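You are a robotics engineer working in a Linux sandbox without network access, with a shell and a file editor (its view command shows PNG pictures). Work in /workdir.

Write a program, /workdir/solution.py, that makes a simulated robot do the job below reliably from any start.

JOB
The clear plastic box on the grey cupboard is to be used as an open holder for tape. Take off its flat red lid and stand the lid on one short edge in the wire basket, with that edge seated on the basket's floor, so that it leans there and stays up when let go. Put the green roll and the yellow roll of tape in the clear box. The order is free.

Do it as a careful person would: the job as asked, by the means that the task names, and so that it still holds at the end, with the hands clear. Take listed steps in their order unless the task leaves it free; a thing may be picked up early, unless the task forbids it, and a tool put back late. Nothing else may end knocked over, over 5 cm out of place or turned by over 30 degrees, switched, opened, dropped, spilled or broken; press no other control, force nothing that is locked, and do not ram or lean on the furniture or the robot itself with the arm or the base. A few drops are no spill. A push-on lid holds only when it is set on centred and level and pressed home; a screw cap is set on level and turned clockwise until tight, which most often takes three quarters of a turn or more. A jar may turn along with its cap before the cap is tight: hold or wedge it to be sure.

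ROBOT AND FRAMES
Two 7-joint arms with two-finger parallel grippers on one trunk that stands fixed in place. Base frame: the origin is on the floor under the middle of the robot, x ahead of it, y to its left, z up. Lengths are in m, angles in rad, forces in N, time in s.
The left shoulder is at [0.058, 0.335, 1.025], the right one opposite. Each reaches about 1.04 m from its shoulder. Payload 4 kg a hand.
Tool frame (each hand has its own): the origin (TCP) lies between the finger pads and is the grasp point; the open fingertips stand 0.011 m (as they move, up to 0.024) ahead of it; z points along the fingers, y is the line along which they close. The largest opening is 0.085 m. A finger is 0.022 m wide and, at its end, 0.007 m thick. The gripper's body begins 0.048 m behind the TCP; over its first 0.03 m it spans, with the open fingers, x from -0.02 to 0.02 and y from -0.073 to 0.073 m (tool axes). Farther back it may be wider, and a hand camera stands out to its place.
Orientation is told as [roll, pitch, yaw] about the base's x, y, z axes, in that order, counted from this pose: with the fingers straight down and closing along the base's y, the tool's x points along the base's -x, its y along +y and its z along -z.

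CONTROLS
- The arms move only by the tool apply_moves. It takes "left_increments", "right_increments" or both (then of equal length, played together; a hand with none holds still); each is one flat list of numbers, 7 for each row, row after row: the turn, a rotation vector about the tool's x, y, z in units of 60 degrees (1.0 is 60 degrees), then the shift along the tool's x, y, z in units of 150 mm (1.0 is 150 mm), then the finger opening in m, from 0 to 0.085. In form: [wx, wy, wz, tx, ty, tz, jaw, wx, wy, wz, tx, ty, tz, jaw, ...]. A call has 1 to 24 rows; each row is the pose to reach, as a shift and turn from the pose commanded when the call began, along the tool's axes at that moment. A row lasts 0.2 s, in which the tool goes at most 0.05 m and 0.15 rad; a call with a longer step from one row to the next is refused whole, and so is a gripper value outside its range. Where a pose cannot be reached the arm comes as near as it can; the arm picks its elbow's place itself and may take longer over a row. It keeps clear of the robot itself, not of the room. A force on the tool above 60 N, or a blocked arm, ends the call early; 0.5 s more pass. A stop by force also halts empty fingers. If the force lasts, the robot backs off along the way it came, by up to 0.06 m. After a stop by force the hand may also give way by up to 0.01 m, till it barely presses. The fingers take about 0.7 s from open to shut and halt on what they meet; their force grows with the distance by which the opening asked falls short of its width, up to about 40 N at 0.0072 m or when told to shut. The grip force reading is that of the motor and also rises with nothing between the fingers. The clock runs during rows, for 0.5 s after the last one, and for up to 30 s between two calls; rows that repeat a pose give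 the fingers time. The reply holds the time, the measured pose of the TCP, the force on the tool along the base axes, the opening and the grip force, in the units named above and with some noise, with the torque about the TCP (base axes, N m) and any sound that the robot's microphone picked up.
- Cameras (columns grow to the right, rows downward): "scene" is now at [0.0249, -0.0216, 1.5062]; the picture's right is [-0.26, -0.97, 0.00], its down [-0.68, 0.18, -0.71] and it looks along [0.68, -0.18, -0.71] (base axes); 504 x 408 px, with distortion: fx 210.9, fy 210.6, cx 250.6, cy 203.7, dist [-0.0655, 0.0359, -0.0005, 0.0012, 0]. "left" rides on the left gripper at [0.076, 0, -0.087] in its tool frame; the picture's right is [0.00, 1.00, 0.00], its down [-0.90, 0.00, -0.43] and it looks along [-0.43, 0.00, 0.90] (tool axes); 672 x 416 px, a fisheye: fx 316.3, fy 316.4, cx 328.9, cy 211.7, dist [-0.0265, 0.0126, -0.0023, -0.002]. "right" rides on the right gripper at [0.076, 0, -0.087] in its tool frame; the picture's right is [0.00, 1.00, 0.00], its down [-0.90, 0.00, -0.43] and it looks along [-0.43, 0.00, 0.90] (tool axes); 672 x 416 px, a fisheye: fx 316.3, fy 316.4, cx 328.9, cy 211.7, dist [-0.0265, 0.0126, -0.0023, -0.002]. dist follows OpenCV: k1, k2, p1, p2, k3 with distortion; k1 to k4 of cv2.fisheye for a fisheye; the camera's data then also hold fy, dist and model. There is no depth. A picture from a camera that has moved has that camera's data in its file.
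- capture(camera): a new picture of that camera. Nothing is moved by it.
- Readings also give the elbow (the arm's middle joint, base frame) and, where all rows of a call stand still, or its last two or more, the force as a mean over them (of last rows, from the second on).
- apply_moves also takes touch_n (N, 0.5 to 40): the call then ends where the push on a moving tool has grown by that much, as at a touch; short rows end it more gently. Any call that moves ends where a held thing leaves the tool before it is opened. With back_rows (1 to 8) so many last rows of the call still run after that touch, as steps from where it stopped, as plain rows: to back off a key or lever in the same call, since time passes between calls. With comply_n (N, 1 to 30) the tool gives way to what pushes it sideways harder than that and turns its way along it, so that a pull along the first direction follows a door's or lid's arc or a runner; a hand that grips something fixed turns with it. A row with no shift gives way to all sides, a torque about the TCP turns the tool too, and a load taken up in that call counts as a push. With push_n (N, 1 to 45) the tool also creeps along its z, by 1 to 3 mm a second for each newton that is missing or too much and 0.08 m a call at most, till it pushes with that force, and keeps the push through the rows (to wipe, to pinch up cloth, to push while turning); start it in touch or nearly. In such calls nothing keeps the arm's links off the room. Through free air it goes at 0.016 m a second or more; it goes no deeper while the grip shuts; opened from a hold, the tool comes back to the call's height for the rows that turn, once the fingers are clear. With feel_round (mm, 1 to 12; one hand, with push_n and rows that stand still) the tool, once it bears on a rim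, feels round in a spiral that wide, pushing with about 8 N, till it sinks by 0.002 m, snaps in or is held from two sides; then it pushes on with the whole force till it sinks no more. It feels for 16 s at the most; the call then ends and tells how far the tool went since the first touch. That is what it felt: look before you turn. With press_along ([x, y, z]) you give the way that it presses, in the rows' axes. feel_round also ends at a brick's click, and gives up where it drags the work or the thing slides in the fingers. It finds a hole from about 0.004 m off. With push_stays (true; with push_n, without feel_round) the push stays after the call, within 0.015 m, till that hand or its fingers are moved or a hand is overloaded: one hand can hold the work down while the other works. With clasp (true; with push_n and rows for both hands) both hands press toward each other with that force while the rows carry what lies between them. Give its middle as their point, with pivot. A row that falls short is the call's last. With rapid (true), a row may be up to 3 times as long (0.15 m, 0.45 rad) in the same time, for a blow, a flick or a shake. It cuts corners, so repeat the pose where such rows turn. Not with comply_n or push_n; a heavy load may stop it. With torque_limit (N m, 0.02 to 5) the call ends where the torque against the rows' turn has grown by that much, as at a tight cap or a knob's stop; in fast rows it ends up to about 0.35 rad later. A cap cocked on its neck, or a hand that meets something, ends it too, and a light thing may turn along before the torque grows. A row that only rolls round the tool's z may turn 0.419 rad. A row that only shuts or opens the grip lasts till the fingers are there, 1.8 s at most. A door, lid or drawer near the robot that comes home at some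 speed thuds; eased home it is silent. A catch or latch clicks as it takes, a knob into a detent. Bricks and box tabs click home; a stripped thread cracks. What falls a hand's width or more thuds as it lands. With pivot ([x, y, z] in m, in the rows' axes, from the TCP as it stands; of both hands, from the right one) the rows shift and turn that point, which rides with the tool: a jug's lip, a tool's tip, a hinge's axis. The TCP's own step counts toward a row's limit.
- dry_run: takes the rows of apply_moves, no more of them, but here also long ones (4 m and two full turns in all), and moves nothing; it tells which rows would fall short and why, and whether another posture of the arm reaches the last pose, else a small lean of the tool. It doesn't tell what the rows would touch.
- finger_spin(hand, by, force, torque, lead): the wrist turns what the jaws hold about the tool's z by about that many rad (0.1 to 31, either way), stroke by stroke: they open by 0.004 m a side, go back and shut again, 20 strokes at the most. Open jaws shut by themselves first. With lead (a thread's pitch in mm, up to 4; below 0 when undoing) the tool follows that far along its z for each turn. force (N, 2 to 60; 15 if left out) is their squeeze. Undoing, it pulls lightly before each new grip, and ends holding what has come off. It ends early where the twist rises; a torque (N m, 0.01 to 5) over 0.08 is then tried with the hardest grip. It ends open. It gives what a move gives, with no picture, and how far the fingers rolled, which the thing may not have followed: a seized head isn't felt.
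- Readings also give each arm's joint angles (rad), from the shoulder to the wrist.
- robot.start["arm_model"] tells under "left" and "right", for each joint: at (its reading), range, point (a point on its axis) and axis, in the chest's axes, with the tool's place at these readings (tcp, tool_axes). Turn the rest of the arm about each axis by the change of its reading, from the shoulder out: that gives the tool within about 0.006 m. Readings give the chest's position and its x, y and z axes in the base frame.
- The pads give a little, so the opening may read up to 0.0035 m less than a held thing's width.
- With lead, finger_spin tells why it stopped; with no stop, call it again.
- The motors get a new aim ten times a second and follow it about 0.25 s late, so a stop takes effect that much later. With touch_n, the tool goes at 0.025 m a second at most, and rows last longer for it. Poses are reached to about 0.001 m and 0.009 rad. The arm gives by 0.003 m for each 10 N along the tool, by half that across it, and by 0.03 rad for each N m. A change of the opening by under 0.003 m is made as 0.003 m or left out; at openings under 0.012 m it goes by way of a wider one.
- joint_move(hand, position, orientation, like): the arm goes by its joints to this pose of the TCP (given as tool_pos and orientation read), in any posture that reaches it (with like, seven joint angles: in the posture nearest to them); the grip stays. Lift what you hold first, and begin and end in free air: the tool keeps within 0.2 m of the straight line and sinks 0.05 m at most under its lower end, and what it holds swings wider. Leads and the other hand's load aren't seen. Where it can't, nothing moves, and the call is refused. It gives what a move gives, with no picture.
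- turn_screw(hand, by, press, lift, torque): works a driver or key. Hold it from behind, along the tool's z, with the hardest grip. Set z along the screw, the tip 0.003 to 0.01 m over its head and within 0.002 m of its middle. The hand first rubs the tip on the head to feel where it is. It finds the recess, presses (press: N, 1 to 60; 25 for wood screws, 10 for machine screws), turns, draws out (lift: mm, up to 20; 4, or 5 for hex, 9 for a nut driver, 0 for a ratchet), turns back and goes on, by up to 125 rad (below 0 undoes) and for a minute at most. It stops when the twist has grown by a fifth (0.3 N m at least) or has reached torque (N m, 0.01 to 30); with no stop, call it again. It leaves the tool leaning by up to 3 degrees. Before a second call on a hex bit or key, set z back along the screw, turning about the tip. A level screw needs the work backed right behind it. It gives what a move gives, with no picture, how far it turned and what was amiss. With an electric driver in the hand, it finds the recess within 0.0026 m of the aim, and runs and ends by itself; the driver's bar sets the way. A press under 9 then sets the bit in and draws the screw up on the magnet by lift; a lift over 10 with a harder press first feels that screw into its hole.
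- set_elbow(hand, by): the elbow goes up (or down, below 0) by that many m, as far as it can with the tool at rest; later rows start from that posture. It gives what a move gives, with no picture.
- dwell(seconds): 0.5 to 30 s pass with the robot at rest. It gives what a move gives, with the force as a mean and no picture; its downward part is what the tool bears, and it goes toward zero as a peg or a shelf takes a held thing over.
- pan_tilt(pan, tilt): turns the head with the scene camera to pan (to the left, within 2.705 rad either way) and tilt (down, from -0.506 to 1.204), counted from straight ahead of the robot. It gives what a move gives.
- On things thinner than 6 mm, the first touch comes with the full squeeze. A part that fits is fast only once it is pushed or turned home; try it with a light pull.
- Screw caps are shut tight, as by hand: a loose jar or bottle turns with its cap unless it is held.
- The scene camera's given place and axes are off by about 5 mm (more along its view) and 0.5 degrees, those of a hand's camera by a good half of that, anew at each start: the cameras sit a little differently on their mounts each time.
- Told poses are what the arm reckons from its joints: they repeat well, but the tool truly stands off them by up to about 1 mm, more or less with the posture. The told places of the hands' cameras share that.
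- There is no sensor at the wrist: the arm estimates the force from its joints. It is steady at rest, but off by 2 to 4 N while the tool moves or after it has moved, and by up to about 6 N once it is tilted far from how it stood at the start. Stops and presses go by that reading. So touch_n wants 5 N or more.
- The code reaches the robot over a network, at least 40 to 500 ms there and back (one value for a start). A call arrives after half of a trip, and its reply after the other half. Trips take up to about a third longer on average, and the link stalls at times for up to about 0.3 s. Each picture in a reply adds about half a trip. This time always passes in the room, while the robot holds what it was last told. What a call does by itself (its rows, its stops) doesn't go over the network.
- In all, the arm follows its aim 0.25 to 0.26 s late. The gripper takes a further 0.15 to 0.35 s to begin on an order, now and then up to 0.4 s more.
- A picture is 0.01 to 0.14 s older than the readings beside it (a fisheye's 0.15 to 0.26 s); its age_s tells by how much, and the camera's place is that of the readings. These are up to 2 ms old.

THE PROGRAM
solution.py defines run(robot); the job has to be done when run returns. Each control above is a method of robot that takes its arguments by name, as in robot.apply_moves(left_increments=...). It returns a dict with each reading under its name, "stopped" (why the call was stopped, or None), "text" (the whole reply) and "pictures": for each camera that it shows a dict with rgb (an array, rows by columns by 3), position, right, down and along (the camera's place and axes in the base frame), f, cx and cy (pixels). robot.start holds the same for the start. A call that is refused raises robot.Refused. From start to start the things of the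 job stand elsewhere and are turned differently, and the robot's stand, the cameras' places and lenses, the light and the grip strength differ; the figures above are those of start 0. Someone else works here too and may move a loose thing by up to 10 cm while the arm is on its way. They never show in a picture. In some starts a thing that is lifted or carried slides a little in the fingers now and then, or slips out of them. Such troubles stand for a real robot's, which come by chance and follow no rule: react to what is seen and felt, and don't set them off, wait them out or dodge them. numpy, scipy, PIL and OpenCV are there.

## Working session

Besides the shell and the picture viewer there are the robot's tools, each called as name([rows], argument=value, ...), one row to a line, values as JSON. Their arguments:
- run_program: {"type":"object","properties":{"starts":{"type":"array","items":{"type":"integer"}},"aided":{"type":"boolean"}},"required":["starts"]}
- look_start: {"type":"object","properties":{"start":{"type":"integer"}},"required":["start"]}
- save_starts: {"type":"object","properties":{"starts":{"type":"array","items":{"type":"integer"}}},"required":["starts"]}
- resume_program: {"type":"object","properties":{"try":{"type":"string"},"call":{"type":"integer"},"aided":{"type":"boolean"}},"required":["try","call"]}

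Start 0 reads:
t: 0.0
left_tool_pos: [0.4276, 0.1706, 1.0972]
left_orientation: [0.0, -0.002, 0.002]
left_wrist_force: [0.0, 0.0, 0.0]
left_ft_torque: [0.0, 0.0, 0.0]
left_grip_width: 0.0853
left_gripper_force: 0.1
left_joint angles: [-0.291, 0.353, -1.007, 1.433, 0.297, 1.515, 2.438]
left_elbow: [0.1909, 0.3781, 1.422]
right_tool_pos: [0.4226, -0.1799, 1.1062]
right_orientation: [0.002, 0.002, 0.003]
right_wrist_force: [0.0, 0.0, 0.0]
right_ft_torque: [0.0, 0.0, 0.0]
right_grip_width: 0.0853
right_gripper_force: 0.0
right_joint angles: [-0.417, 0.4, -1.21, 1.428, 0.37, 1.567, 2.379]
right_elbow: [0.2008, -0.4029, 1.4152]
chest position: [-0.0, -0.0, 1.025]
chest axes: [[1.0, 0.0005, 0.0], [-0.0005, 1.0, 0.0], [0.0, 0.0, 1.0]]
head pan, tilt: [-0.26, 0.787]
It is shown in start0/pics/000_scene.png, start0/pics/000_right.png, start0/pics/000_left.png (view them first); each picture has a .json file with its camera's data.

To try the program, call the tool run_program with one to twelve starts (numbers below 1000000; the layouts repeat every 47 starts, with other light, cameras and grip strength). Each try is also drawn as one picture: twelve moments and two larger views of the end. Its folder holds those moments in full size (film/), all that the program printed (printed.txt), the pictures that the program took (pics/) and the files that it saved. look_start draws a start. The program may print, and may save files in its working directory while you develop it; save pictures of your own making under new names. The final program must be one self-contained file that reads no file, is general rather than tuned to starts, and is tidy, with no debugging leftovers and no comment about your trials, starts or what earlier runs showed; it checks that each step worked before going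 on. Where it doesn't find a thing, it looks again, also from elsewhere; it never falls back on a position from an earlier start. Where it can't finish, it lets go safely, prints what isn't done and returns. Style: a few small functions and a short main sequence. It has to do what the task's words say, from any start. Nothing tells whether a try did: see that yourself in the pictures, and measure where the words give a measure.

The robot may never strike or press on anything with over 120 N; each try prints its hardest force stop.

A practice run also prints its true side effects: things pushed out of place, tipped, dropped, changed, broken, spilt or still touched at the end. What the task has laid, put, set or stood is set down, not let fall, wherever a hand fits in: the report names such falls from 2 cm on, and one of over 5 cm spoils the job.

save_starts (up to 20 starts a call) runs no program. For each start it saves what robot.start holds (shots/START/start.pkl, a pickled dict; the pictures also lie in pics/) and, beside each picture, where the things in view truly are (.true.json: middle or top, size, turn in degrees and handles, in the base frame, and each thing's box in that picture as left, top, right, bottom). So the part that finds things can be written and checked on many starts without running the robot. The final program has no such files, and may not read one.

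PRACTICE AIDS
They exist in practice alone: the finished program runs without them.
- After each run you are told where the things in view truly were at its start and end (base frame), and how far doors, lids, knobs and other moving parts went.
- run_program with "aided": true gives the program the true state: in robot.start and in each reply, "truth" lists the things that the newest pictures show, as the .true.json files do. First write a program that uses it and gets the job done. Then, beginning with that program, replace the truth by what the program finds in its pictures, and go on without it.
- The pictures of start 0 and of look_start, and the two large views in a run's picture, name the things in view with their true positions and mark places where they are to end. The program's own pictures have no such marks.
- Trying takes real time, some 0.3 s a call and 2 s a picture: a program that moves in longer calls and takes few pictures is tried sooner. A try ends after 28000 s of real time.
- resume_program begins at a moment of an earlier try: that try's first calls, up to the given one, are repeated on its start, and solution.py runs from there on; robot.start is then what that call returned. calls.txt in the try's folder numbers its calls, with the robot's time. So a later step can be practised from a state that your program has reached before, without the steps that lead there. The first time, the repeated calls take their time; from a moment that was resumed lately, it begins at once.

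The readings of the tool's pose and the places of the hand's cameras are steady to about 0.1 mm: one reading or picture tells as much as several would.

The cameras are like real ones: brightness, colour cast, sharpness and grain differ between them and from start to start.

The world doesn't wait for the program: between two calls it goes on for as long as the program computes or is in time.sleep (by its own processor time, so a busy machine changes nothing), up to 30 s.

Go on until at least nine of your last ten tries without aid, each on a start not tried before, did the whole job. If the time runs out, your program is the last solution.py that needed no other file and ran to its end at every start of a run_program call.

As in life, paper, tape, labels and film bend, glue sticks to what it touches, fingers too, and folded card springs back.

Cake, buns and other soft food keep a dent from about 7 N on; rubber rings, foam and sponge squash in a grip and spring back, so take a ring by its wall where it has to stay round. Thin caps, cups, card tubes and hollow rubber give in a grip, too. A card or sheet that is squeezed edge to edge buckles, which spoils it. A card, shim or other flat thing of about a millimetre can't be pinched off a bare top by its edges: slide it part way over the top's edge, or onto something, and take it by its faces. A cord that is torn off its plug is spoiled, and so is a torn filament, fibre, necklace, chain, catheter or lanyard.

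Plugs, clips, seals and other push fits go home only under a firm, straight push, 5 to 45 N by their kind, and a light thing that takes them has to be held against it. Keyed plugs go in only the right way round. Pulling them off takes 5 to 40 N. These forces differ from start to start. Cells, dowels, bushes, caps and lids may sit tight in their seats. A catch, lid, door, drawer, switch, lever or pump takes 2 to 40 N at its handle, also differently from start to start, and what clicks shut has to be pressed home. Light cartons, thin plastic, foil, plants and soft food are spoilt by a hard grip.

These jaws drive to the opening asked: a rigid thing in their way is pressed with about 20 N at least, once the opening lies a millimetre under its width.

View /workdir/start0/pics/000_scene.png

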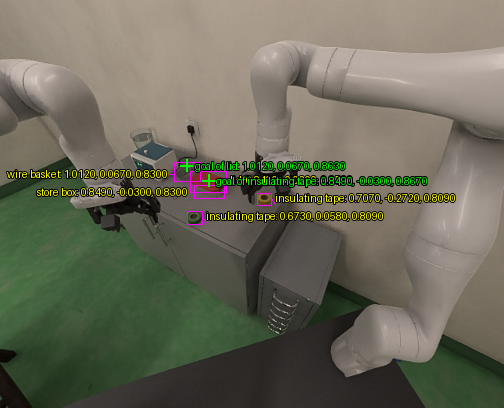

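View /workdir/start0/pics/000_right.png

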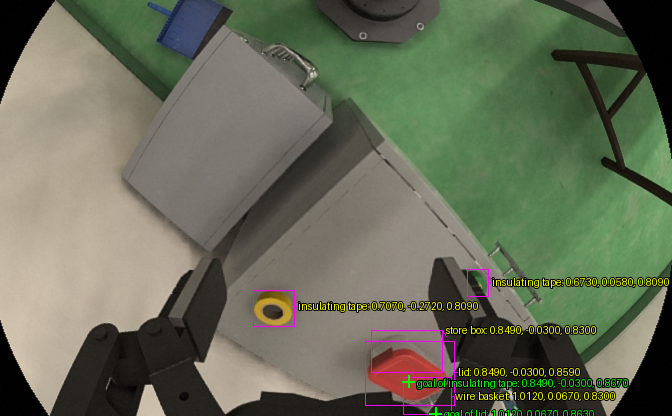

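View /workdir/start0/pics/000_left.png

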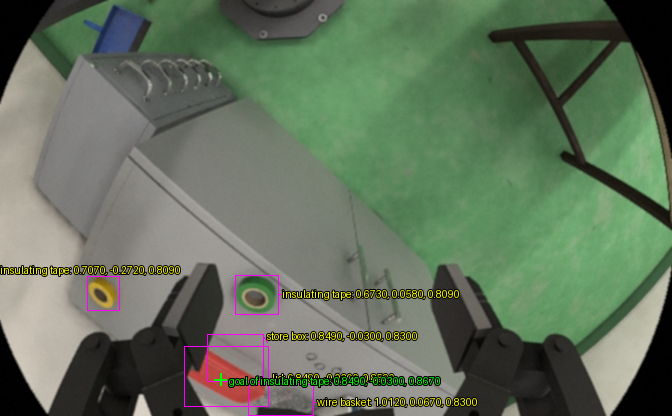

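```bash
cd /workdir; find . -type f | head -50; for f in start0/pics/*.json; do echo $f; cat $f; echo; done; nproc; free -g; python3 -c "import cv2, numpy, scipy; print(cv2.__version__, numpy.__version__, scipy.__version__)"; python3 --version
```

```text
./start0/pics/000_scene.png
./start0/pics/000_left.json
./start0/pics/000_left.png
./start0/pics/000_scene.json
./start0/pics/000_right.png
./start0/pics/000_right.json
start0/pics/000_left.json
{"position": [0.3508, 0.1704, 1.1845], "right": [-0.0017, 1.0, -0.0003], "down": [0.9021, 0.0016, 0.4316], "along": [0.4316, 0.0005, -0.9021], "f": 316.3, "cx": 328.9, "cy": 211.7, "fy": 316.4, "dist": [-0.0265, 0.0126, -0.0023, -0.002], "model": "fisheye", "age_s": 0.211}
start0/pics/000_right.json
{"position": [0.3475, -0.1802, 1.1925], "right": [-0.0044, 1.0, 0.0008], "down": [0.9035, 0.0036, 0.4286], "along": [0.4286, 0.0026, -0.9035], "f": 316.3, "cx": 328.9, "cy": 211.7, "fy": 316.4, "dist": [-0.0265, 0.0126, -0.0023, -0.002], "model": "fisheye", "age_s": 0.223}
start0/pics/000_scene.json
{"position": [0.0249, -0.0216, 1.5062], "right": [-0.2571, -0.9664, 0.0], "down": [-0.6844, 0.1821, -0.706], "along": [0.6822, -0.1815, -0.7083], "f": 210.9, "cx": 250.6, "cy": 203.7, "fy": 210.6, "dist": [-0.0655, 0.0359, -0.0005, 0.0012, 0], "model": "radial", "age_s": 0.097}
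2
               total        used        free      shared  buff/cache   available
Mem:               3           0           3           0           0           3
Swap:              0           0           0
4.12.0 2.3.5 1.16.1
Python 3.13.15
```

save_starts(starts=[0,1,2,3,4,5,6,7,8,9,10,11,12,13,14,15,16,17,18,19])

```text
shots/0: start.pkl, pics/000_scene.true.json, pics/000_right.true.json, pics/000_left.true.json
shots/1: start.pkl, pics/000_scene.true.json, pics/000_right.true.json, pics/000_left.true.json
shots/2: start.pkl, pics/000_scene.true.json, pics/000_right.true.json, pics/000_left.true.json
shots/3: start.pkl, pics/000_scene.true.json, pics/000_right.true.json, pics/000_left.true.json
shots/4: start.pkl, pics/000_scene.true.json, pics/000_right.true.json, pics/000_left.true.json
shots/5: start.pkl, pics/000_scene.true.json, pics/000_right.true.json, pics/000_left.true.json
shots/6: start.pkl, pics/000_scene.true.json, pics/000_right.true.json, pics/000_left.true.json
shots/7: start.pkl, pics/000_scene.true.json, pics/000_right.true.json, pics/000_left.true.json
shots/8: start.pkl, pics/000_scene.true.json, pics/000_right.true.json, pics/000_left.true.json
shots/9: start.pkl, pics/000_scene.true.json, pics/000_right.true.json, pics/000_left.true.json
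shots/10: start.pkl, pics/000_scene.true.json, pics/000_right.true.json, pics/000_left.true.json
shots/11: start.pkl, pics/000_scene.true.json, pics/000_right.true.json, pics/000_left.true.json
shots/12: start.pkl, pics/000_scene.true.json, pics/000_right.true.json, pics/000_left.true.json
shots/13: start.pkl, pics/000_scene.true.json, pics/000_right.true.json, pics/000_left.true.json
shots/14: start.pkl, pics/000_scene.true.json, pics/000_right.true.json, pics/000_left.true.json
shots/15: start.pkl, pics/000_scene.true.json, pics/000_right.true.json, pics/000_left.true.json
shots/16: start.pkl, pics/000_scene.true.json, pics/000_right.true.json, pics/000_left.true.json
shots/17: start.pkl, pics/000_scene.true.json, pics/000_right.true.json, pics/000_left.true.json
shots/18: start.pkl, pics/000_scene.true.json, pics/000_right.true.json, pics/000_left.true.json
shots/19: start.pkl, pics/000_scene.true.json, pics/000_right.true.json, pics/000_left.true.json
```

```bash
cd /workdir; ls shots/0 shots/0/pics; cat shots/0/pics/000_scene.true.json; echo; python3 -c "
import pickle
d=pickle.load(open('shots/0/start.pkl','rb'))
for k,v in d.items():
    if k!='pictures': print(k, repr(v))
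for k,v in d['pictures'].items():
    print(k, {a:(b if a!='rgb' else b.shape) for a,b in v.items()})
"
```

```text
shots/0:
pics
start.pkl

shots/0/pics:
000_left.json
000_left.png
000_left.true.json
000_right.json
000_right.png
000_right.true.json
000_scene.json
000_scene.png
000_scene.true.json
{"time_s": 0.0, "things": [{"name": "store box", "centre": [0.849, -0.03, 0.83], "size": [0.162, 0.09, 0.061], "yaw": 45.0, "tilt": 0, "foot_top_z": [0.8, 0.861], "box": [194, 185, 224, 198]}, {"name": "lid", "centre": [0.849, -0.03, 0.859], "size": [0.17, 0.098, 0.017], "yaw": 45.0, "tilt": 0, "foot_top_z": [0.851, 0.868], "box": [190, 171, 226, 192]}, {"name": "wire basket", "centre": [1.012, 0.067, 0.83], "size": [0.124, 0.077, 0.06], "yaw": 124.0, "tilt": 0, "foot_top_z": [0.8, 0.86], "box": [174, 162, 200, 181]}, {"name": "insulating tape", "centre": [0.673, 0.058, 0.809], "size": [0.062, 0.062, 0.019], "yaw": -8.0, "tilt": 0, "foot_top_z": [0.8, 0.819], "box": [187, 211, 202, 224]}, {"name": "insulating tape", "centre": [0.707, -0.272, 0.809], "size": [0.062, 0.062, 0.019], "yaw": -174.0, "tilt": 0, "foot_top_z": [0.8, 0.819], "box": [257, 193, 271, 205]}]}
stopped None
text 't: 0.0\nleft_tool_pos: [0.4276, 0.1706, 1.0972]\nleft_orientation: [0.0, -0.002, 0.002]\nleft_wrist_force: [0.0, 0.0, 0.0]\nleft_ft_torque: [0.0, 0.0, 0.0]\nleft_grip_width: 0.0853\nleft_gripper_force: 0.1\nleft_joint angles: [-0.291, 0.353, -1.007, 1.433, 0.297, 1.515, 2.438]\nleft_elbow: [0.1909, 0.3781, 1.422]\nright_tool_pos: [0.4226, -0.1799, 1.1062]\nright_orientation: [0.002, 0.002, 0.003]\nright_wrist_force: [0.0, 0.0, 0.0]\nright_ft_torque: [0.0, 0.0, 0.0]\nright_grip_width: 0.0853\nright_gripper_force: 0.0\nright_joint angles: [-0.417, 0.4, -1.21, 1.428, 0.37, 1.567, 2.379]\nright_elbow: [0.2008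, -0.4029, 1.4152]\nchest position: [-0.0, -0.0, 1.025]\nchest axes: [[1.0, 0.0005, 0.0], [-0.0005, 1.0, 0.0], [0.0, 0.0, 1.0]]\nhead pan, tilt: [-0.26, 0.787]'
t 0.0
left_tool_pos [0.4276, 0.1706, 1.0972]
left_orientation [0.0, -0.002, 0.002]
left_wrist_force [0.0, 0.0, 0.0]
left_ft_torque [0.0, 0.0, 0.0]
left_grip_width 0.0853
left_gripper_force 0.1
left_joint angles [-0.291, 0.353, -1.007, 1.433, 0.297, 1.515, 2.438]
left_elbow [0.1909, 0.3781, 1.422]
right_tool_pos [0.4226, -0.1799, 1.1062]
right_orientation [0.002, 0.002, 0.003]
right_wrist_force [0.0, 0.0, 0.0]
right_ft_torque [0.0, 0.0, 0.0]
right_grip_width 0.0853
right_gripper_force 0.0
right_joint angles [-0.417, 0.4, -1.21, 1.428, 0.37, 1.567, 2.379]
right_elbow [0.2008, -0.4029, 1.4152]
chest position [-0.0, -0.0, 1.025]
chest axes [[1.0, 0.0005, 0.0], [-0.0005, 1.0, 0.0], [0.0, 0.0, 1.0]]
head pan, tilt [-0.26, 0.787]
arm_model {'left': {'at': [-0.29234, 0.35203, -1.00723, 1.43326, 0.29706, 1.51582, 2.43857], 'range': [[-3.05433, 3.05433], [-2.19911, 2.19911], [-3.05433, 3.05433], [0.03491, 2.53073], [-3.05433, 3.05433], [-2.04204, 2.04204], [-3.05433, 3.05433]], 'point': [[0.06, 0.33, -0.1284], [0.0585, 0.3351, 0.0], [0.1261, 0.3622, 0.1975], [0.1917, 0.3783, 0.3968], [0.3467, 0.2392, 0.3875], [0.4273, 0.1707, 0.3818], [0.4275, 0.1705, 0.2143]], 'axis': [[0.0, 0.0, -1.0], [-0.2882, 0.9576, 0.0], [0.3301, 0.0993, 0.9387], [0.6059, 0.7402, -0.2914], [0.7622, -0.6451, -0.0537], [0.646, 0.7633, 0.0009], [0.0016, -0.0002, -1.0]], 'slides': [False, False, False, False, False, False, False], 'tcp': [0.4277, 0.1705, 0.0723], 'tool_axes': [[-1.0, -0.0006, -0.0016], [-0.0006, 1.0, -0.0002], [0.0016, -0.0002, -1.0]]}, 'right': {'at': [-0.41766, 0.39968, -1.21004, 1.42716, 0.37053, 1.56696, 2.37923], 'range': [[-3.05433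, 3.05433], [-2.19911, 2.19911], [-3.05433, 3.05433], [0.03491, 2.53073], [-3.05433, 3.05433], [-2.04204, 2.04204], [-3.05433, 3.05433]], 'point': [[0.06, -0.33, -0.1284], [0.0578, -0.3349, 0.0], [0.1301, -0.374, 0.1938], [0.2008, -0.4029, 0.3899], [0.3469, -0.2541, 0.3914], [0.4231, -0.1805, 0.391], [0.4227, -0.1802, 0.2235]], 'axis': [[0.0, 0.0, 1.0], [0.4057, 0.914, 0.0], [-0.3557, 0.1579, -0.9212], [-0.6446, 0.6723, 0.3641], [-0.7207, -0.6932, 0.004], [-0.6932, 0.7207, 0.0021], [0.0016, -0.0014, 1.0]], 'slides': [False, False, False, False, False, False, False], 'tcp': [0.4225, -0.18, 0.0815], 'tool_axes': [[-1.0, -0.0036, 0.0016], [-0.0036, 1.0, 0.0014], [-0.0016, 0.0014, -1.0]]}}
scene {'position': array([ 0.0249, -0.0216,  1.5062]), 'right': array([-0.2571, -0.9664,  0.    ]), 'down': array([-0.6844,  0.1821, -0.706 ]), 'along': array([ 0.6822, -0.1815, -0.7083]), 'f': 210.9, 'cx': 250.6, 'cy': 203.7, 'fy': 210.6, 'dist': array([-0.0655,  0.0359, -0.0005,  0.0012,  0.    ]), 'model': 'radial', 'age_s': 0.097, 'rgb': (408, 504, 3)}
right {'position': array([ 0.3475, -0.1802,  1.1925]), 'right': array([-4.4e-03,  1.0e+00,  8.0e-04]), 'down': array([0.9035, 0.0036, 0.4286]), 'along': array([ 0.4286,  0.0026, -0.9035]), 'f': 316.3, 'cx': 328.9, 'cy': 211.7, 'fy': 316.4, 'dist': array([-0.0265,  0.0126, -0.0023, -0.002 ]), 'model': 'fisheye', 'age_s': 0.223, 'rgb': (416, 672, 3)}
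left {'position': array([0.3508, 0.1704, 1.1845]), 'right': array([-1.7e-03,  1.0e+00, -3.0e-04]), 'down': array([0.9021, 0.0016, 0.4316]), 'along': array([ 4.316e-01,  5.000e-04, -9.021e-01]), 'f': 316.3, 'cx': 328.9, 'cy': 211.7, 'fy': 316.4, 'dist': array([-0.0265,  0.0126, -0.0023, -0.002 ]), 'model': 'fisheye', 'age_s': 0.211, 'rgb': (416, 672, 3)}
```

save_starts(starts=[20,21,22,23,24,25,26,27,28,29,30,31,32,33])

```text
shots/20: start.pkl, pics/000_scene.true.json, pics/000_right.true.json, pics/000_left.true.json
shots/21: start.pkl, pics/000_scene.true.json, pics/000_right.true.json, pics/000_left.true.json
shots/22: start.pkl, pics/000_scene.true.json, pics/000_right.true.json, pics/000_left.true.json
shots/23: start.pkl, pics/000_scene.true.json, pics/000_right.true.json, pics/000_left.true.json
shots/24: start.pkl, pics/000_scene.true.json, pics/000_right.true.json, pics/000_left.true.json
shots/25: start.pkl, pics/000_scene.true.json, pics/000_right.true.json, pics/000_left.true.json
shots/26: start.pkl, pics/000_scene.true.json, pics/000_right.true.json, pics/000_left.true.json
shots/27: start.pkl, pics/000_scene.true.json, pics/000_right.true.json, pics/000_left.true.json
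shots/28: start.pkl, pics/000_scene.true.json, pics/000_right.true.json, pics/000_left.true.json
shots/29: start.pkl, pics/000_scene.true.json, pics/000_right.true.json, pics/000_left.true.json
shots/30: start.pkl, pics/000_scene.true.json, pics/000_right.true.json, pics/000_left.true.json
shots/31: start.pkl, pics/000_scene.true.json, pics/000_right.true.json, pics/000_left.true.json
shots/32: start.pkl, pics/000_scene.true.json, pics/000_right.true.json, pics/000_left.true.json
shots/33: start.pkl, pics/000_scene.true.json, pics/000_right.true.json, pics/000_left.true.json
```

```bash
cd /workdir; cat > ls_true.py <<'E'
import json,pickle,glob,sys
import numpy as np
for s in sorted(int(p.split('/')[1]) for p in glob.glob('shots/*')):
    th={}
    for c in ['scene','left','right']:
        for t in json.load(open(f'shots/{s}/pics/000_{c}.true.json'))['things']:
            th[(t['name'],tuple(t['centre']))]=t
    d=pickle.load(open(f'shots/{s}/start.pkl','rb'))
    print(s,'head',d['head pan, tilt'],'L',d['left_tool_pos'],'R',d['right_tool_pos'],'chest',d['chest position'])
    for k,t in th.items():
        print('    ',t['name'],t['centre'],t['size'],t['yaw'],t['foot_top_z'])
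E
python3 ls_true.py
python3 -c "
from PIL import Image
for k in range(0,34,12):
    im=Image.new('RGB',(504*4,408*3))
    for i in range(12):
        if k+i<34: im.paste(Image.open(f'shots/{k+i}/pics/000_scene.png'),((i%4)*504,(i//4)*408))
    im.save(f'sheet{k}.png')
"
```

```text
0 head [-0.26, 0.787] L [0.4276, 0.1706, 1.0972] R [0.4226, -0.1799, 1.1062] chest [-0.0, -0.0, 1.025]
     store box [0.849, -0.03, 0.83] [0.162, 0.09, 0.061] 45.0 [0.8, 0.861]
     lid [0.849, -0.03, 0.859] [0.17, 0.098, 0.017] 45.0 [0.851, 0.868]
     wire basket [1.012, 0.067, 0.83] [0.124, 0.077, 0.06] 124.0 [0.8, 0.86]
     insulating tape [0.673, 0.058, 0.809] [0.062, 0.062, 0.019] -8.0 [0.8, 0.819]
     insulating tape [0.707, -0.272, 0.809] [0.062, 0.062, 0.019] -174.0 [0.8, 0.819]
1 head [0.909, 0.89] L [0.36, 0.5142, 1.0927] R [0.374, 0.0374, 1.1177] chest [-0.0, 0.0, 1.0247]
     store box [0.623, 0.523, 0.83] [0.162, 0.09, 0.061] 90.0 [0.8, 0.861]
     lid [0.623, 0.523, 0.859] [0.17, 0.098, 0.017] 90.0 [0.851, 0.868]
     wire basket [0.757, 0.665, 0.83] [0.124, 0.077, 0.06] -176.0 [0.8, 0.86]
     insulating tape [0.438, 0.591, 0.809] [0.062, 0.062, 0.019] -157.0 [0.8, 0.819]
     insulating tape [0.583, 0.378, 0.809] [0.062, 0.062, 0.019] -53.0 [0.8, 0.819]
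     buffed ring [0.496, 0.635, 0.801] [0.024, 0.023, 0.003] -160.0 [0.8, 0.803]
     buffed ring [0.507, 0.668, 0.801] [0.024, 0.023, 0.003] 100.0 [0.8, 0.803]
     buffed ring [0.495, 0.703, 0.801] [0.024, 0.023, 0.003] 0.0 [0.8, 0.803]Traceback (most recent call last):
  File "/workdir/ls_true.py", line 11, in <module>
    print('    ',t['name'],t['centre'],t['size'],t['yaw'],t['foot_top_z'])
                                       ~^^^^^^^^
KeyError: 'size'
```

```bash
cd /workdir; sed -i "s/print('    ',t\['name'\].*/print('    ',{a:b for a,b in t.items() if a not in ('box','tilt')}.values())/" ls_true.py; python3 ls_true.py | sed 's/dict_values//'
```

```text
0 head [-0.26, 0.787] L [0.4276, 0.1706, 1.0972] R [0.4226, -0.1799, 1.1062] chest [-0.0, -0.0, 1.025]
     (['store box', [0.849, -0.03, 0.83], [0.162, 0.09, 0.061], 45.0, [0.8, 0.861]])
     (['lid', [0.849, -0.03, 0.859], [0.17, 0.098, 0.017], 45.0, [0.851, 0.868]])
     (['wire basket', [1.012, 0.067, 0.83], [0.124, 0.077, 0.06], 124.0, [0.8, 0.86]])
     (['insulating tape', [0.673, 0.058, 0.809], [0.062, 0.062, 0.019], -8.0, [0.8, 0.819]])
     (['insulating tape', [0.707, -0.272, 0.809], [0.062, 0.062, 0.019], -174.0, [0.8, 0.819]])
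1 head [0.909, 0.89] L [0.36, 0.5142, 1.0927] R [0.374, 0.0374, 1.1177] chest [-0.0, 0.0, 1.0247]
     (['store box', [0.623, 0.523, 0.83], [0.162, 0.09, 0.061], 90.0, [0.8, 0.861]])
     (['lid', [0.623, 0.523, 0.859], [0.17, 0.098, 0.017], 90.0, [0.851, 0.868]])
     (['wire basket', [0.757, 0.665, 0.83], [0.124, 0.077, 0.06], -176.0, [0.8, 0.86]])
     (['insulating tape', [0.438, 0.591, 0.809], [0.062, 0.062, 0.019], -157.0, [0.8, 0.819]])
     (['insulating tape', [0.583, 0.378, 0.809], [0.062, 0.062, 0.019], -53.0, [0.8, 0.819]])
     (['buffed ring', [0.496, 0.635, 0.801], [0.024, 0.023, 0.003], -160.0, [0.8, 0.803]])
     (['buffed ring', [0.507, 0.668, 0.801], [0.024, 0.023, 0.003], 100.0, [0.8, 0.803]])
     (['buffed ring', [0.495, 0.703, 0.801], [0.024, 0.023, 0.003], 0.0, [0.8, 0.803]])
     (['cleaner timer dial', [0.53, 0.833, 0.862], [[0.527, 0.833, 0.862]], 'turns', [1.0, 0.0, 0.0], [0.54, 0.833, 0.862], 0.0, [0.0, 150.0]])
2 head [-0.375, 0.611] L [0.4368, 0.1442, 1.1246] R [0.402, -0.2229, 1.1426] chest [0.0001, -0.0001, 1.0247]
     (['store box', [0.777, -0.028, 0.83], [0.162, 0.09, 0.061], 41.0, [0.8, 0.861]])
     (['lid', [0.777, -0.028, 0.859], [0.17, 0.098, 0.017], 41.0, [0.851, 0.868]])
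     (['wire basket', [0.961, 0.015, 0.83], [0.124, 0.077, 0.06], 94.0, [0.8, 0.86]])
     (['insulating tape', [0.62, 0.018, 0.809], [0.062, 0.062, 0.019], -17.0, [0.8, 0.819]])
     (['insulating tape', [0.538, -0.137, 0.809], [0.062, 0.062, 0.019], -170.0, [0.8, 0.819]])
3 head [-0.01, 0.648] L [0.4317, 0.1585, 1.1312] R [0.4605, -0.289, 1.0939] chest [-0.0001, 0.0, 1.0249]
     (['store box', [0.826, -0.099, 0.83], [0.162, 0.09, 0.061], 40.0, [0.8, 0.861]])
     (['lid', [0.826, -0.099, 0.859], [0.17, 0.098, 0.017], 40.0, [0.851, 0.868]])
     (['wire basket', [1.002, -0.139, 0.83], [0.124, 0.077, 0.06], -143.0, [0.8, 0.86]])
     (['insulating tape', [0.76, 0.023, 0.809], [0.062, 0.062, 0.019], 29.0, [0.8, 0.819]])
     (['insulating tape', [0.514, -0.224, 0.809], [0.062, 0.062, 0.019], 8.0, [0.8, 0.819]])
4 head [-0.045, 0.709] L [0.3431, 0.1538, 1.1778] R [0.3527, -0.131, 1.1618] chest [0.0, -0.0001, 1.0251]
     (['store box', [0.835, 0.049, 0.83], [0.162, 0.09, 0.061], 48.0, [0.8, 0.861]])
     (['lid', [0.835, 0.049, 0.859], [0.17, 0.098, 0.017], 48.0, [0.851, 0.868]])
     (['wire basket', [0.91, 0.183, 0.83], [0.124, 0.077, 0.06], -132.0, [0.8, 0.86]])
     (['insulating tape', [0.756, 0.138, 0.809], [0.062, 0.062, 0.019], 37.0, [0.8, 0.819]])
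     (['insulating tape', [0.624, 0.089, 0.809], [0.062, 0.062, 0.019], -94.0, [0.8, 0.819]])
5 head [0.009, 0.808] L [0.35, 0.1381, 1.1813] R [0.4573, -0.2936, 1.0952] chest [-0.0002, -0.0, 1.025]
     (['store box', [0.818, -0.073, 0.83], [0.162, 0.09, 0.061], 41.0, [0.8, 0.861]])
     (['lid', [0.818, -0.073, 0.859], [0.17, 0.098, 0.017], 41.0, [0.851, 0.868]])
     (['wire basket', [0.97, -0.127, 0.83], [0.124, 0.077, 0.06], -23.0, [0.8, 0.86]])
     (['insulating tape', [0.736, 0.06, 0.809], [0.062, 0.062, 0.019], 87.0, [0.8, 0.819]])
     (['insulating tape', [0.592, -0.267, 0.809], [0.062, 0.062, 0.019], 35.0, [0.8, 0.819]])
6 head [0.229, 0.707] L [0.3492, 0.139, 1.1779] R [0.4229, -0.1805, 1.0956] chest [-0.0001, 0.0, 1.0247]
     (['store box', [0.741, 0.055, 0.83], [0.162, 0.09, 0.061], 50.0, [0.8, 0.861]])
     (['lid', [0.741, 0.055, 0.859], [0.17, 0.098, 0.017], 50.0, [0.851, 0.868]])
     (['wire basket', [0.857, 0.014, 0.83], [0.124, 0.077, 0.06], -133.0, [0.8, 0.86]])
     (['insulating tape', [0.688, -0.067, 0.809], [0.062, 0.062, 0.019], 47.0, [0.8, 0.819]])
     (['insulating tape', [0.519, -0.05, 0.809], [0.062, 0.062, 0.019], -113.0, [0.8, 0.819]])
7 head [-0.152, 0.733] L [0.3504, 0.1383, 1.1804] R [0.409, -0.2101, 1.1234] chest [0.0002, -0.0001, 1.0248]
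     (['store box', [0.8, -0.098, 0.83], [0.162, 0.09, 0.061], 39.0, [0.8, 0.861]])
     (['lid', [0.8, -0.098, 0.859], [0.17, 0.098, 0.017], 39.0, [0.851, 0.868]])
     (['wire basket', [0.922, -0.018, 0.83], [0.124, 0.077, 0.06], 129.0, [0.8, 0.86]])
     (['insulating tape', [0.644, -0.02, 0.809], [0.062, 0.062, 0.019], -10.0, [0.8, 0.819]])
     (['insulating tape', [0.537, -0.09, 0.809], [0.062, 0.062, 0.019], -110.0, [0.8, 0.819]])
8 head [0.061, 0.757] L [0.4216, 0.1834, 1.1299] R [0.4177, -0.1936, 1.1333] chest [0.0002, -0.0, 1.0248]
     (['store box', [0.838, 0.06, 0.83], [0.162, 0.09, 0.061], 50.0, [0.8, 0.861]])
     (['lid', [0.838, 0.06, 0.859], [0.17, 0.098, 0.017], 50.0, [0.851, 0.868]])
     (['wire basket', [0.973, 0.013, 0.83], [0.124, 0.077, 0.06], 5.0, [0.8, 0.86]])
     (['insulating tape', [0.746, 0.166, 0.809], [0.062, 0.062, 0.019], 110.0, [0.8, 0.819]])
     (['insulating tape', [0.813, -0.119, 0.809], [0.062, 0.062, 0.019], 161.0, [0.8, 0.819]])
9 head [-0.086, 0.935] L [0.4192, 0.1889, 1.094] R [0.4239, -0.1771, 1.1366] chest [0.0, -0.0002, 1.0247]
     (['store box', [0.756, 0.041, 0.83], [0.162, 0.09, 0.061], 50.0, [0.8, 0.861]])
     (['lid', [0.756, 0.041, 0.859], [0.17, 0.098, 0.017], 50.0, [0.851, 0.868]])
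     (['wire basket', [0.828, 0.177, 0.83], [0.124, 0.077, 0.06], -130.0, [0.8, 0.86]])
     (['insulating tape', [0.868, 0.01, 0.809], [0.062, 0.062, 0.019], -45.0, [0.8, 0.819]])
     (['insulating tape', [0.443, -0.041, 0.809], [0.062, 0.062, 0.019], 170.0, [0.8, 0.819]])
     (['buffed ring', [0.732, 0.209, 0.801], [0.024, 0.023, 0.003], 160.0, [0.8, 0.803]])
10 head [0.044, 0.899] L [0.3992, 0.2264, 1.1708] R [0.4244, -0.1771, 1.1033] chest [-0.0001, 0.0, 1.0248]
     (['store box', [0.845, 0.071, 0.83], [0.162, 0.09, 0.061], 51.0, [0.8, 0.861]])
     (['lid', [0.845, 0.071, 0.859], [0.17, 0.098, 0.017], 51.0, [0.851, 0.868]])
     (['wire basket', [0.914, 0.208, 0.83], [0.124, 0.077, 0.06], -129.0, [0.8, 0.86]])
     (['insulating tape', [0.712, -0.041, 0.809], [0.062, 0.062, 0.019], -14.0, [0.8, 0.819]])
     (['insulating tape', [0.632, 0.049, 0.809], [0.062, 0.062, 0.019], -6.0, [0.8, 0.819]])
11 head [0.119, 0.716] L [0.4435, 0.1212, 1.1353] R [0.3488, -0.1416, 1.1629] chest [-0.0002, -0.0001, 1.0247]
     (['store box', [0.806, -0.094, 0.83], [0.162, 0.09, 0.061], 42.0, [0.8, 0.861]])
     (['lid', [0.806, -0.094, 0.859], [0.17, 0.098, 0.017], 42.0, [0.851, 0.868]])
     (['wire basket', [0.896, 0.031, 0.83], [0.124, 0.077, 0.06], -138.0, [0.8, 0.86]])
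     (['insulating tape', [0.772, 0.129, 0.809], [0.062, 0.062, 0.019], -172.0, [0.8, 0.819]])
     (['insulating tape', [0.678, -0.194, 0.809], [0.062, 0.062, 0.019], -137.0, [0.8, 0.819]])
12 head [-0.113, 0.719] L [0.4212, 0.1853, 1.1489] R [0.4227, -0.1822, 1.1208] chest [0.0001, -0.0, 1.0248]
     (['store box', [0.8, 0.043, 0.83], [0.162, 0.09, 0.061], 47.0, [0.8, 0.861]])
     (['lid', [0.8, 0.043, 0.859], [0.17, 0.098, 0.017], 47.0, [0.851, 0.868]])
     (['wire basket', [0.926, 0.137, 0.83], [0.124, 0.077, 0.06], 129.0, [0.8, 0.86]])
     (['insulating tape', [0.633, 0.061, 0.809], [0.062, 0.062, 0.019], 24.0, [0.8, 0.819]])
     (['insulating tape', [0.566, -0.169, 0.809], [0.062, 0.062, 0.019], -58.0, [0.8, 0.819]])
13 head [0.072, 0.888] L [0.4395, 0.135, 1.1099] R [0.4501, -0.3057, 1.0927] chest [-0.0001, 0.0, 1.0249]
     (['store box', [0.78, -0.094, 0.83], [0.162, 0.09, 0.061], 43.0, [0.8, 0.861]])
     (['lid', [0.78, -0.094, 0.859], [0.17, 0.098, 0.017], 43.0, [0.851, 0.868]])
     (['wire basket', [0.876, 0.01, 0.83], [0.124, 0.077, 0.06], 136.0, [0.8, 0.86]])
     (['insulating tape', [0.615, -0.105, 0.809], [0.062, 0.062, 0.019], -49.0, [0.8, 0.819]])
     (['insulating tape', [0.544, -0.203, 0.809], [0.062, 0.062, 0.019], 36.0, [0.8, 0.819]])
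14 head [-0.016, 0.862] L [0.4359, 0.1462, 1.1137] R [0.4221, -0.1823, 1.0748] chest [-0.0, 0.0, 1.0249]
     (['store box', [0.798, 0.0, 0.83], [0.162, 0.09, 0.061], 47.0, [0.8, 0.861]])
     (['lid', [0.798, 0.0, 0.859], [0.17, 0.098, 0.017], 47.0, [0.851, 0.868]])
     (['wire basket', [0.877, 0.132, 0.83], [0.124, 0.077, 0.06], -133.0, [0.8, 0.86]])
     (['insulating tape', [0.618, -0.05, 0.809], [0.062, 0.062, 0.019], -164.0, [0.8, 0.819]])
     (['insulating tape', [0.601, -0.24, 0.809], [0.062, 0.062, 0.019], -104.0, [0.8, 0.819]])
15 head [-0.084, 0.82] L [0.3991, 0.2283, 1.1269] R [0.4237, -0.1784, 1.1267] chest [0.0001, -0.0001, 1.0249]
     (['store box', [0.798, 0.026, 0.83], [0.162, 0.09, 0.061], 46.0, [0.8, 0.861]])
     (['lid', [0.798, 0.026, 0.859], [0.17, 0.098, 0.017], 46.0, [0.851, 0.868]])
     (['wire basket', [0.871, 0.351, 0.83], [0.124, 0.077, 0.06], -111.0, [0.8, 0.86]])
     (['insulating tape', [0.615, -0.087, 0.809], [0.062, 0.062, 0.019], -133.0, [0.8, 0.819]])
     (['insulating tape', [0.705, 0.12, 0.809], [0.062, 0.062, 0.019], -60.0, [0.8, 0.819]])
16 head [0.679, 0.829] L [0.437, 0.5368, 1.1034] R [0.3749, 0.0328, 1.052] chest [0.0001, 0.0, 1.0248]
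     (['store box', [0.66, 0.537, 0.83], [0.162, 0.09, 0.061], 86.0, [0.8, 0.861]])
     (['lid', [0.66, 0.537, 0.859], [0.17, 0.098, 0.017], 86.0, [0.851, 0.868]])
     (['wire basket', [0.809, 0.659, 0.83], [0.124, 0.077, 0.06], -133.0, [0.8, 0.86]])
     (['insulating tape', [0.53, 0.448, 0.809], [0.062, 0.062, 0.019], 26.0, [0.8, 0.819]])
     (['insulating tape', [0.557, 0.236, 0.809], [0.062, 0.062, 0.019], -17.0, [0.8, 0.819]])
     (['buffed ring', [0.541, 0.658, 0.801], [0.024, 0.023, 0.003], -164.0, [0.8, 0.803]])
     (['buffed ring', [0.555, 0.69, 0.801], [0.024, 0.023, 0.003], 96.0, [0.8, 0.803]])
     (['buffed ring', [0.545, 0.726, 0.801], [0.024, 0.023, 0.003], -4.0, [0.8, 0.803]])
     (['cleaner timer dial', [0.59, 0.853, 0.862], [[0.587, 0.853, 0.862]], 'turns', [1.0, -0.08, 0.0], [0.601, 0.852, 0.862], 0.0, [0.0, 150.0]])
17 head [-0.113, 0.635] L [0.3687, 0.0747, 1.1724] R [0.4107, -0.2067, 1.0926] chest [0.0001, 0.0001, 1.0247]
     (['store box', [0.752, -0.121, 0.83], [0.162, 0.09, 0.061], 39.0, [0.8, 0.861]])
     (['lid', [0.752, -0.121, 0.859], [0.17, 0.098, 0.017], 39.0, [0.851, 0.868]])
     (['wire basket', [0.98, -0.152, 0.83], [0.124, 0.077, 0.06], -149.0, [0.8, 0.86]])
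     (['insulating tape', [0.879, 0.001, 0.809], [0.062, 0.062, 0.019], 139.0, [0.8, 0.819]])
     (['insulating tape', [0.599, -0.156, 0.809], [0.062, 0.062, 0.019], -177.0, [0.8, 0.819]])
18 head [-0.23, 0.846] L [0.4301, 0.1607, 1.0938] R [0.4292, -0.1654, 1.0775] chest [0.0002, -0.0, 1.0248]
     (['store box', [0.813, 0.024, 0.83], [0.162, 0.09, 0.061], 50.0, [0.8, 0.861]])
     (['lid', [0.813, 0.024, 0.859], [0.17, 0.098, 0.017], 50.0, [0.851, 0.868]])
     (['wire basket', [0.93, -0.053, 0.83], [0.124, 0.077, 0.06], -146.0, [0.8, 0.86]])
     (['insulating tape', [0.559, 0.006, 0.809], [0.062, 0.062, 0.019], -45.0, [0.8, 0.819]])
     (['insulating tape', [0.78, -0.156, 0.809], [0.062, 0.062, 0.019], -16.0, [0.8, 0.819]])
19 head [0.246, 0.85] L [0.4213, 0.1853, 1.1209] R [0.4135, -0.2015, 1.1421] chest [0.0001, 0.0, 1.0248]
     (['store box', [0.838, -0.029, 0.83], [0.162, 0.09, 0.061], 42.0, [0.8, 0.861]])
     (['lid', [0.838, -0.029, 0.859], [0.17, 0.098, 0.017], 42.0, [0.851, 0.868]])
     (['wire basket', [0.927, 0.097, 0.83], [0.124, 0.077, 0.06], -138.0, [0.8, 0.86]])
     (['insulating tape', [0.713, -0.135, 0.809], [0.062, 0.062, 0.019], 114.0, [0.8, 0.819]])
     (['insulating tape', [0.58, -0.067, 0.809], [0.062, 0.062, 0.019], -8.0, [0.8, 0.819]])
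20 head [-0.182, 0.806] L [0.434, 0.1497, 1.0963] R [0.3837, -0.2543, 1.126] chest [-0.0, 0.0, 1.0248]
     (['store box', [0.825, -0.137, 0.83], [0.162, 0.09, 0.061], 38.0, [0.8, 0.861]])
     (['lid', [0.825, -0.137, 0.859], [0.17, 0.098, 0.017], 38.0, [0.851, 0.868]])
     (['wire basket', [0.754, -0.003, 0.83], [0.124, 0.077, 0.06], -44.0, [0.8, 0.86]])
     (['insulating tape', [0.673, -0.067, 0.809], [0.062, 0.062, 0.019], -31.0, [0.8, 0.819]])
     (['insulating tape', [0.593, -0.113, 0.809], [0.062, 0.062, 0.019], -123.0, [0.8, 0.819]])
21 head [0.049, 0.771] L [0.4227, 0.1812, 1.0782] R [0.4277, -0.1682, 1.1461] chest [0.0001, -0.0001, 1.0247]
     (['store box', [0.801, -0.045, 0.83], [0.162, 0.09, 0.061], 43.0, [0.8, 0.861]])
     (['lid', [0.801, -0.045, 0.859], [0.17, 0.098, 0.017], 43.0, [0.851, 0.868]])
     (['wire basket', [0.996, -0.08, 0.83], [0.124, 0.077, 0.06], -109.0, [0.8, 0.86]])
     (['insulating tape', [0.877, 0.069, 0.809], [0.062, 0.062, 0.019], -44.0, [0.8, 0.819]])
     (['insulating tape', [0.571, -0.006, 0.809], [0.062, 0.062, 0.019], -121.0, [0.8, 0.819]])
22 head [0.276, 0.752] L [0.3876, 0.2477, 1.1241] R [0.4523, -0.084, 1.1263] chest [0.0001, 0.0001, 1.0247]
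     (['store box', [0.802, 0.086, 0.83], [0.162, 0.09, 0.061], 49.0, [0.8, 0.861]])
     (['lid', [0.802, 0.086, 0.859], [0.17, 0.098, 0.017], 49.0, [0.851, 0.868]])
     (['wire basket', [0.876, 0.22, 0.83], [0.124, 0.077, 0.06], -131.0, [0.8, 0.86]])
     (['insulating tape', [0.941, 0.14, 0.809], [0.062, 0.062, 0.019], 66.0, [0.8, 0.819]])
     (['insulating tape', [0.506, -0.013, 0.809], [0.062, 0.062, 0.019], 150.0, [0.8, 0.819]])
23 head [0.086, 0.974] L [0.4512, 0.0896, 1.091] R [0.3995, -0.2281, 1.0943] chest [-0.0, -0.0, 1.0249]
     (['store box', [0.768, -0.086, 0.83], [0.162, 0.09, 0.061], 40.0, [0.8, 0.861]])
     (['lid', [0.768, -0.086, 0.859], [0.17, 0.098, 0.017], 40.0, [0.851, 0.868]])
     (['wire basket', [0.901, -0.168, 0.83], [0.124, 0.077, 0.06], -76.0, [0.8, 0.86]])
     (['insulating tape', [0.65, 0.064, 0.809], [0.062, 0.062, 0.019], 81.0, [0.8, 0.819]])
     (['insulating tape', [0.458, -0.127, 0.809], [0.062, 0.062, 0.019], -158.0, [0.8, 0.819]])
24 head [-0.206, 0.712] L [0.3592, 0.1108, 1.1475] R [0.4121, -0.2036, 1.0931] chest [0.0, -0.0, 1.0249]
     (['store box', [0.757, -0.022, 0.83], [0.162, 0.09, 0.061], 47.0, [0.8, 0.861]])
     (['lid', [0.757, -0.022, 0.859], [0.17, 0.098, 0.017], 47.0, [0.851, 0.868]])
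     (['wire basket', [0.875, 0.09, 0.83], [0.124, 0.077, 0.06], -53.0, [0.8, 0.86]])
     (['insulating tape', [0.692, 0.078, 0.809], [0.062, 0.062, 0.019], -162.0, [0.8, 0.819]])
     (['insulating tape', [0.563, -0.134, 0.809], [0.062, 0.062, 0.019], -141.0, [0.8, 0.819]])
25 head [-0.382, 0.675] L [0.3673, 0.084, 1.1386] R [0.416, -0.1955, 1.1289] chest [-0.0, 0.0002, 1.0247]
     (['store box', [0.815, -0.124, 0.83], [0.162, 0.09, 0.061], 39.0, [0.8, 0.861]])
     (['lid', [0.815, -0.124, 0.859], [0.17, 0.098, 0.017], 39.0, [0.851, 0.868]])
     (['wire basket', [0.96, -0.007, 0.83], [0.124, 0.077, 0.06], -55.0, [0.8, 0.86]])
     (['insulating tape', [0.747, 0.02, 0.809], [0.062, 0.062, 0.019], -134.0, [0.8, 0.819]])
     (['insulating tape', [0.597, -0.25, 0.809], [0.062, 0.062, 0.019], -133.0, [0.8, 0.819]])
26 head [-0.312, 0.578] L [0.4287, 0.1671, 1.146] R [0.4271, -0.1696, 1.1019] chest [-0.0002, 0.0001, 1.0249]
     (['store box', [0.796, -0.047, 0.83], [0.162, 0.09, 0.061], 45.0, [0.8, 0.861]])
     (['lid', [0.796, -0.047, 0.859], [0.17, 0.098, 0.017], 45.0, [0.851, 0.868]])
     (['wire basket', [1.001, -0.031, 0.83], [0.124, 0.077, 0.06], 19.0, [0.8, 0.86]])
     (['insulating tape', [0.683, 0.003, 0.809], [0.062, 0.062, 0.019], 179.0, [0.8, 0.819]])
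     (['insulating tape', [0.545, -0.194, 0.809], [0.062, 0.062, 0.019], -18.0, [0.8, 0.819]])
27 head [0.435, 0.946] L [0.4528, 0.3002, 1.0926] R [0.448, -0.1053, 1.115] chest [-0.0001, -0.0001, 1.0247]
     (['store box', [0.789, 0.114, 0.83], [0.162, 0.09, 0.061], 51.0, [0.8, 0.861]])
     (['lid', [0.789, 0.114, 0.859], [0.17, 0.098, 0.017], 51.0, [0.851, 0.868]])
     (['wire basket', [0.701, 0.223, 0.83], [0.124, 0.077, 0.06], 119.0, [0.8, 0.86]])
     (['insulating tape', [0.77, 0.393, 0.809], [0.062, 0.062, 0.019], -53.0, [0.8, 0.819]])
     (['insulating tape', [0.686, -0.07, 0.809], [0.062, 0.062, 0.019], 34.0, [0.8, 0.819]])
28 head [-0.302, 0.707] L [0.4367, 0.1428, 1.0729] R [0.4278, -0.1688, 1.1266] chest [0.0001, -0.0, 1.025]
     (['store box', [0.798, -0.003, 0.83], [0.162, 0.09, 0.061], 45.0, [0.8, 0.861]])
     (['lid', [0.798, -0.003, 0.859], [0.17, 0.098, 0.017], 45.0, [0.851, 0.868]])
     (['wire basket', [0.954, 0.079, 0.83], [0.124, 0.077, 0.06], 110.0, [0.8, 0.86]])
     (['insulating tape', [0.545, -0.031, 0.809], [0.062, 0.062, 0.019], -4.0, [0.8, 0.819]])
     (['insulating tape', [0.6, -0.139, 0.809], [0.062, 0.062, 0.019], 0.0, [0.8, 0.819]])
29 head [-0.185, 0.731] L [0.4515, 0.0869, 1.1085] R [0.3987, -0.2294, 1.1074] chest [0.0002, -0.0, 1.0249]
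     (['store box', [0.796, -0.129, 0.83], [0.162, 0.09, 0.061], 40.0, [0.8, 0.861]])
     (['lid', [0.796, -0.129, 0.859], [0.17, 0.098, 0.017], 40.0, [0.851, 0.868]])
     (['wire basket', [0.916, -0.202, 0.83], [0.124, 0.077, 0.06], 107.0, [0.8, 0.86]])
     (['insulating tape', [0.703, -0.073, 0.809], [0.062, 0.062, 0.019], -136.0, [0.8, 0.819]])
     (['insulating tape', [0.723, -0.263, 0.809], [0.062, 0.062, 0.019], 94.0, [0.8, 0.819]])
30 head [-0.319, 0.592] L [0.4422, 0.1256, 1.1203] R [0.4164, -0.1946, 1.1579] chest [-0.0, 0.0001, 1.0248]
     (['store box', [0.831, -0.104, 0.83], [0.162, 0.09, 0.061], 40.0, [0.8, 0.861]])
     (['lid', [0.831, -0.104, 0.859], [0.17, 0.098, 0.017], 40.0, [0.851, 0.868]])
     (['wire basket', [0.926, 0.017, 0.83], [0.124, 0.077, 0.06], -140.0, [0.8, 0.86]])
     (['insulating tape', [0.65, -0.04, 0.809], [0.062, 0.062, 0.019], -151.0, [0.8, 0.819]])
     (['insulating tape', [0.59, -0.174, 0.809], [0.062, 0.062, 0.019], 155.0, [0.8, 0.819]])
31 head [-0.204, 0.543] L [0.3557, 0.1222, 1.1682] R [0.4648, -0.281, 1.0855] chest [-0.0001, -0.0001, 1.0245]
     (['store box', [0.837, -0.013, 0.83], [0.162, 0.09, 0.061], 44.0, [0.8, 0.861]])
     (['lid', [0.837, -0.013, 0.859], [0.17, 0.098, 0.017], 44.0, [0.851, 0.868]])
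     (['wire basket', [0.936, -0.096, 0.83], [0.124, 0.077, 0.06], -110.0, [0.8, 0.86]])
     (['insulating tape', [0.686, 0.003, 0.809], [0.062, 0.062, 0.019], 78.0, [0.8, 0.819]])
     (['insulating tape', [0.617, -0.185, 0.809], [0.062, 0.062, 0.019], 10.0, [0.8, 0.819]])
32 head [0.145, 0.642] L [0.4021, 0.2225, 1.1342] R [0.4254, -0.1752, 1.0775] chest [0.0, -0.0, 1.0247]
     (['store box', [0.831, 0.002, 0.83], [0.162, 0.09, 0.061], 44.0, [0.8, 0.861]])
     (['lid', [0.831, 0.002, 0.859], [0.17, 0.098, 0.017], 44.0, [0.851, 0.868]])
     (['wire basket', [1.014, 0.034, 0.83], [0.124, 0.077, 0.06], 137.0, [0.8, 0.86]])
     (['insulating tape', [0.891, 0.126, 0.809], [0.062, 0.062, 0.019], 127.0, [0.8, 0.819]])
     (['insulating tape', [0.555, -0.081, 0.809], [0.062, 0.062, 0.019], 160.0, [0.8, 0.819]])
33 head [-0.257, 0.775] L [0.359, 0.1127, 1.1525] R [0.4134, -0.2009, 1.1141] chest [0.0001, -0.0, 1.0247]
     (['store box', [0.757, 0.033, 0.83], [0.162, 0.09, 0.061], 49.0, [0.8, 0.861]])
     (['lid', [0.757, 0.033, 0.859], [0.17, 0.098, 0.017], 49.0, [0.851, 0.868]])
     (['wire basket', [0.883, -0.031, 0.83], [0.124, 0.077, 0.06], -102.0, [0.8, 0.86]])
     (['insulating tape', [0.587, 0.059, 0.809], [0.062, 0.062, 0.019], 85.0, [0.8, 0.819]])
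     (['insulating tape', [0.562, -0.211, 0.809], [0.062, 0.062, 0.019], 170.0, [0.8, 0.819]])
```

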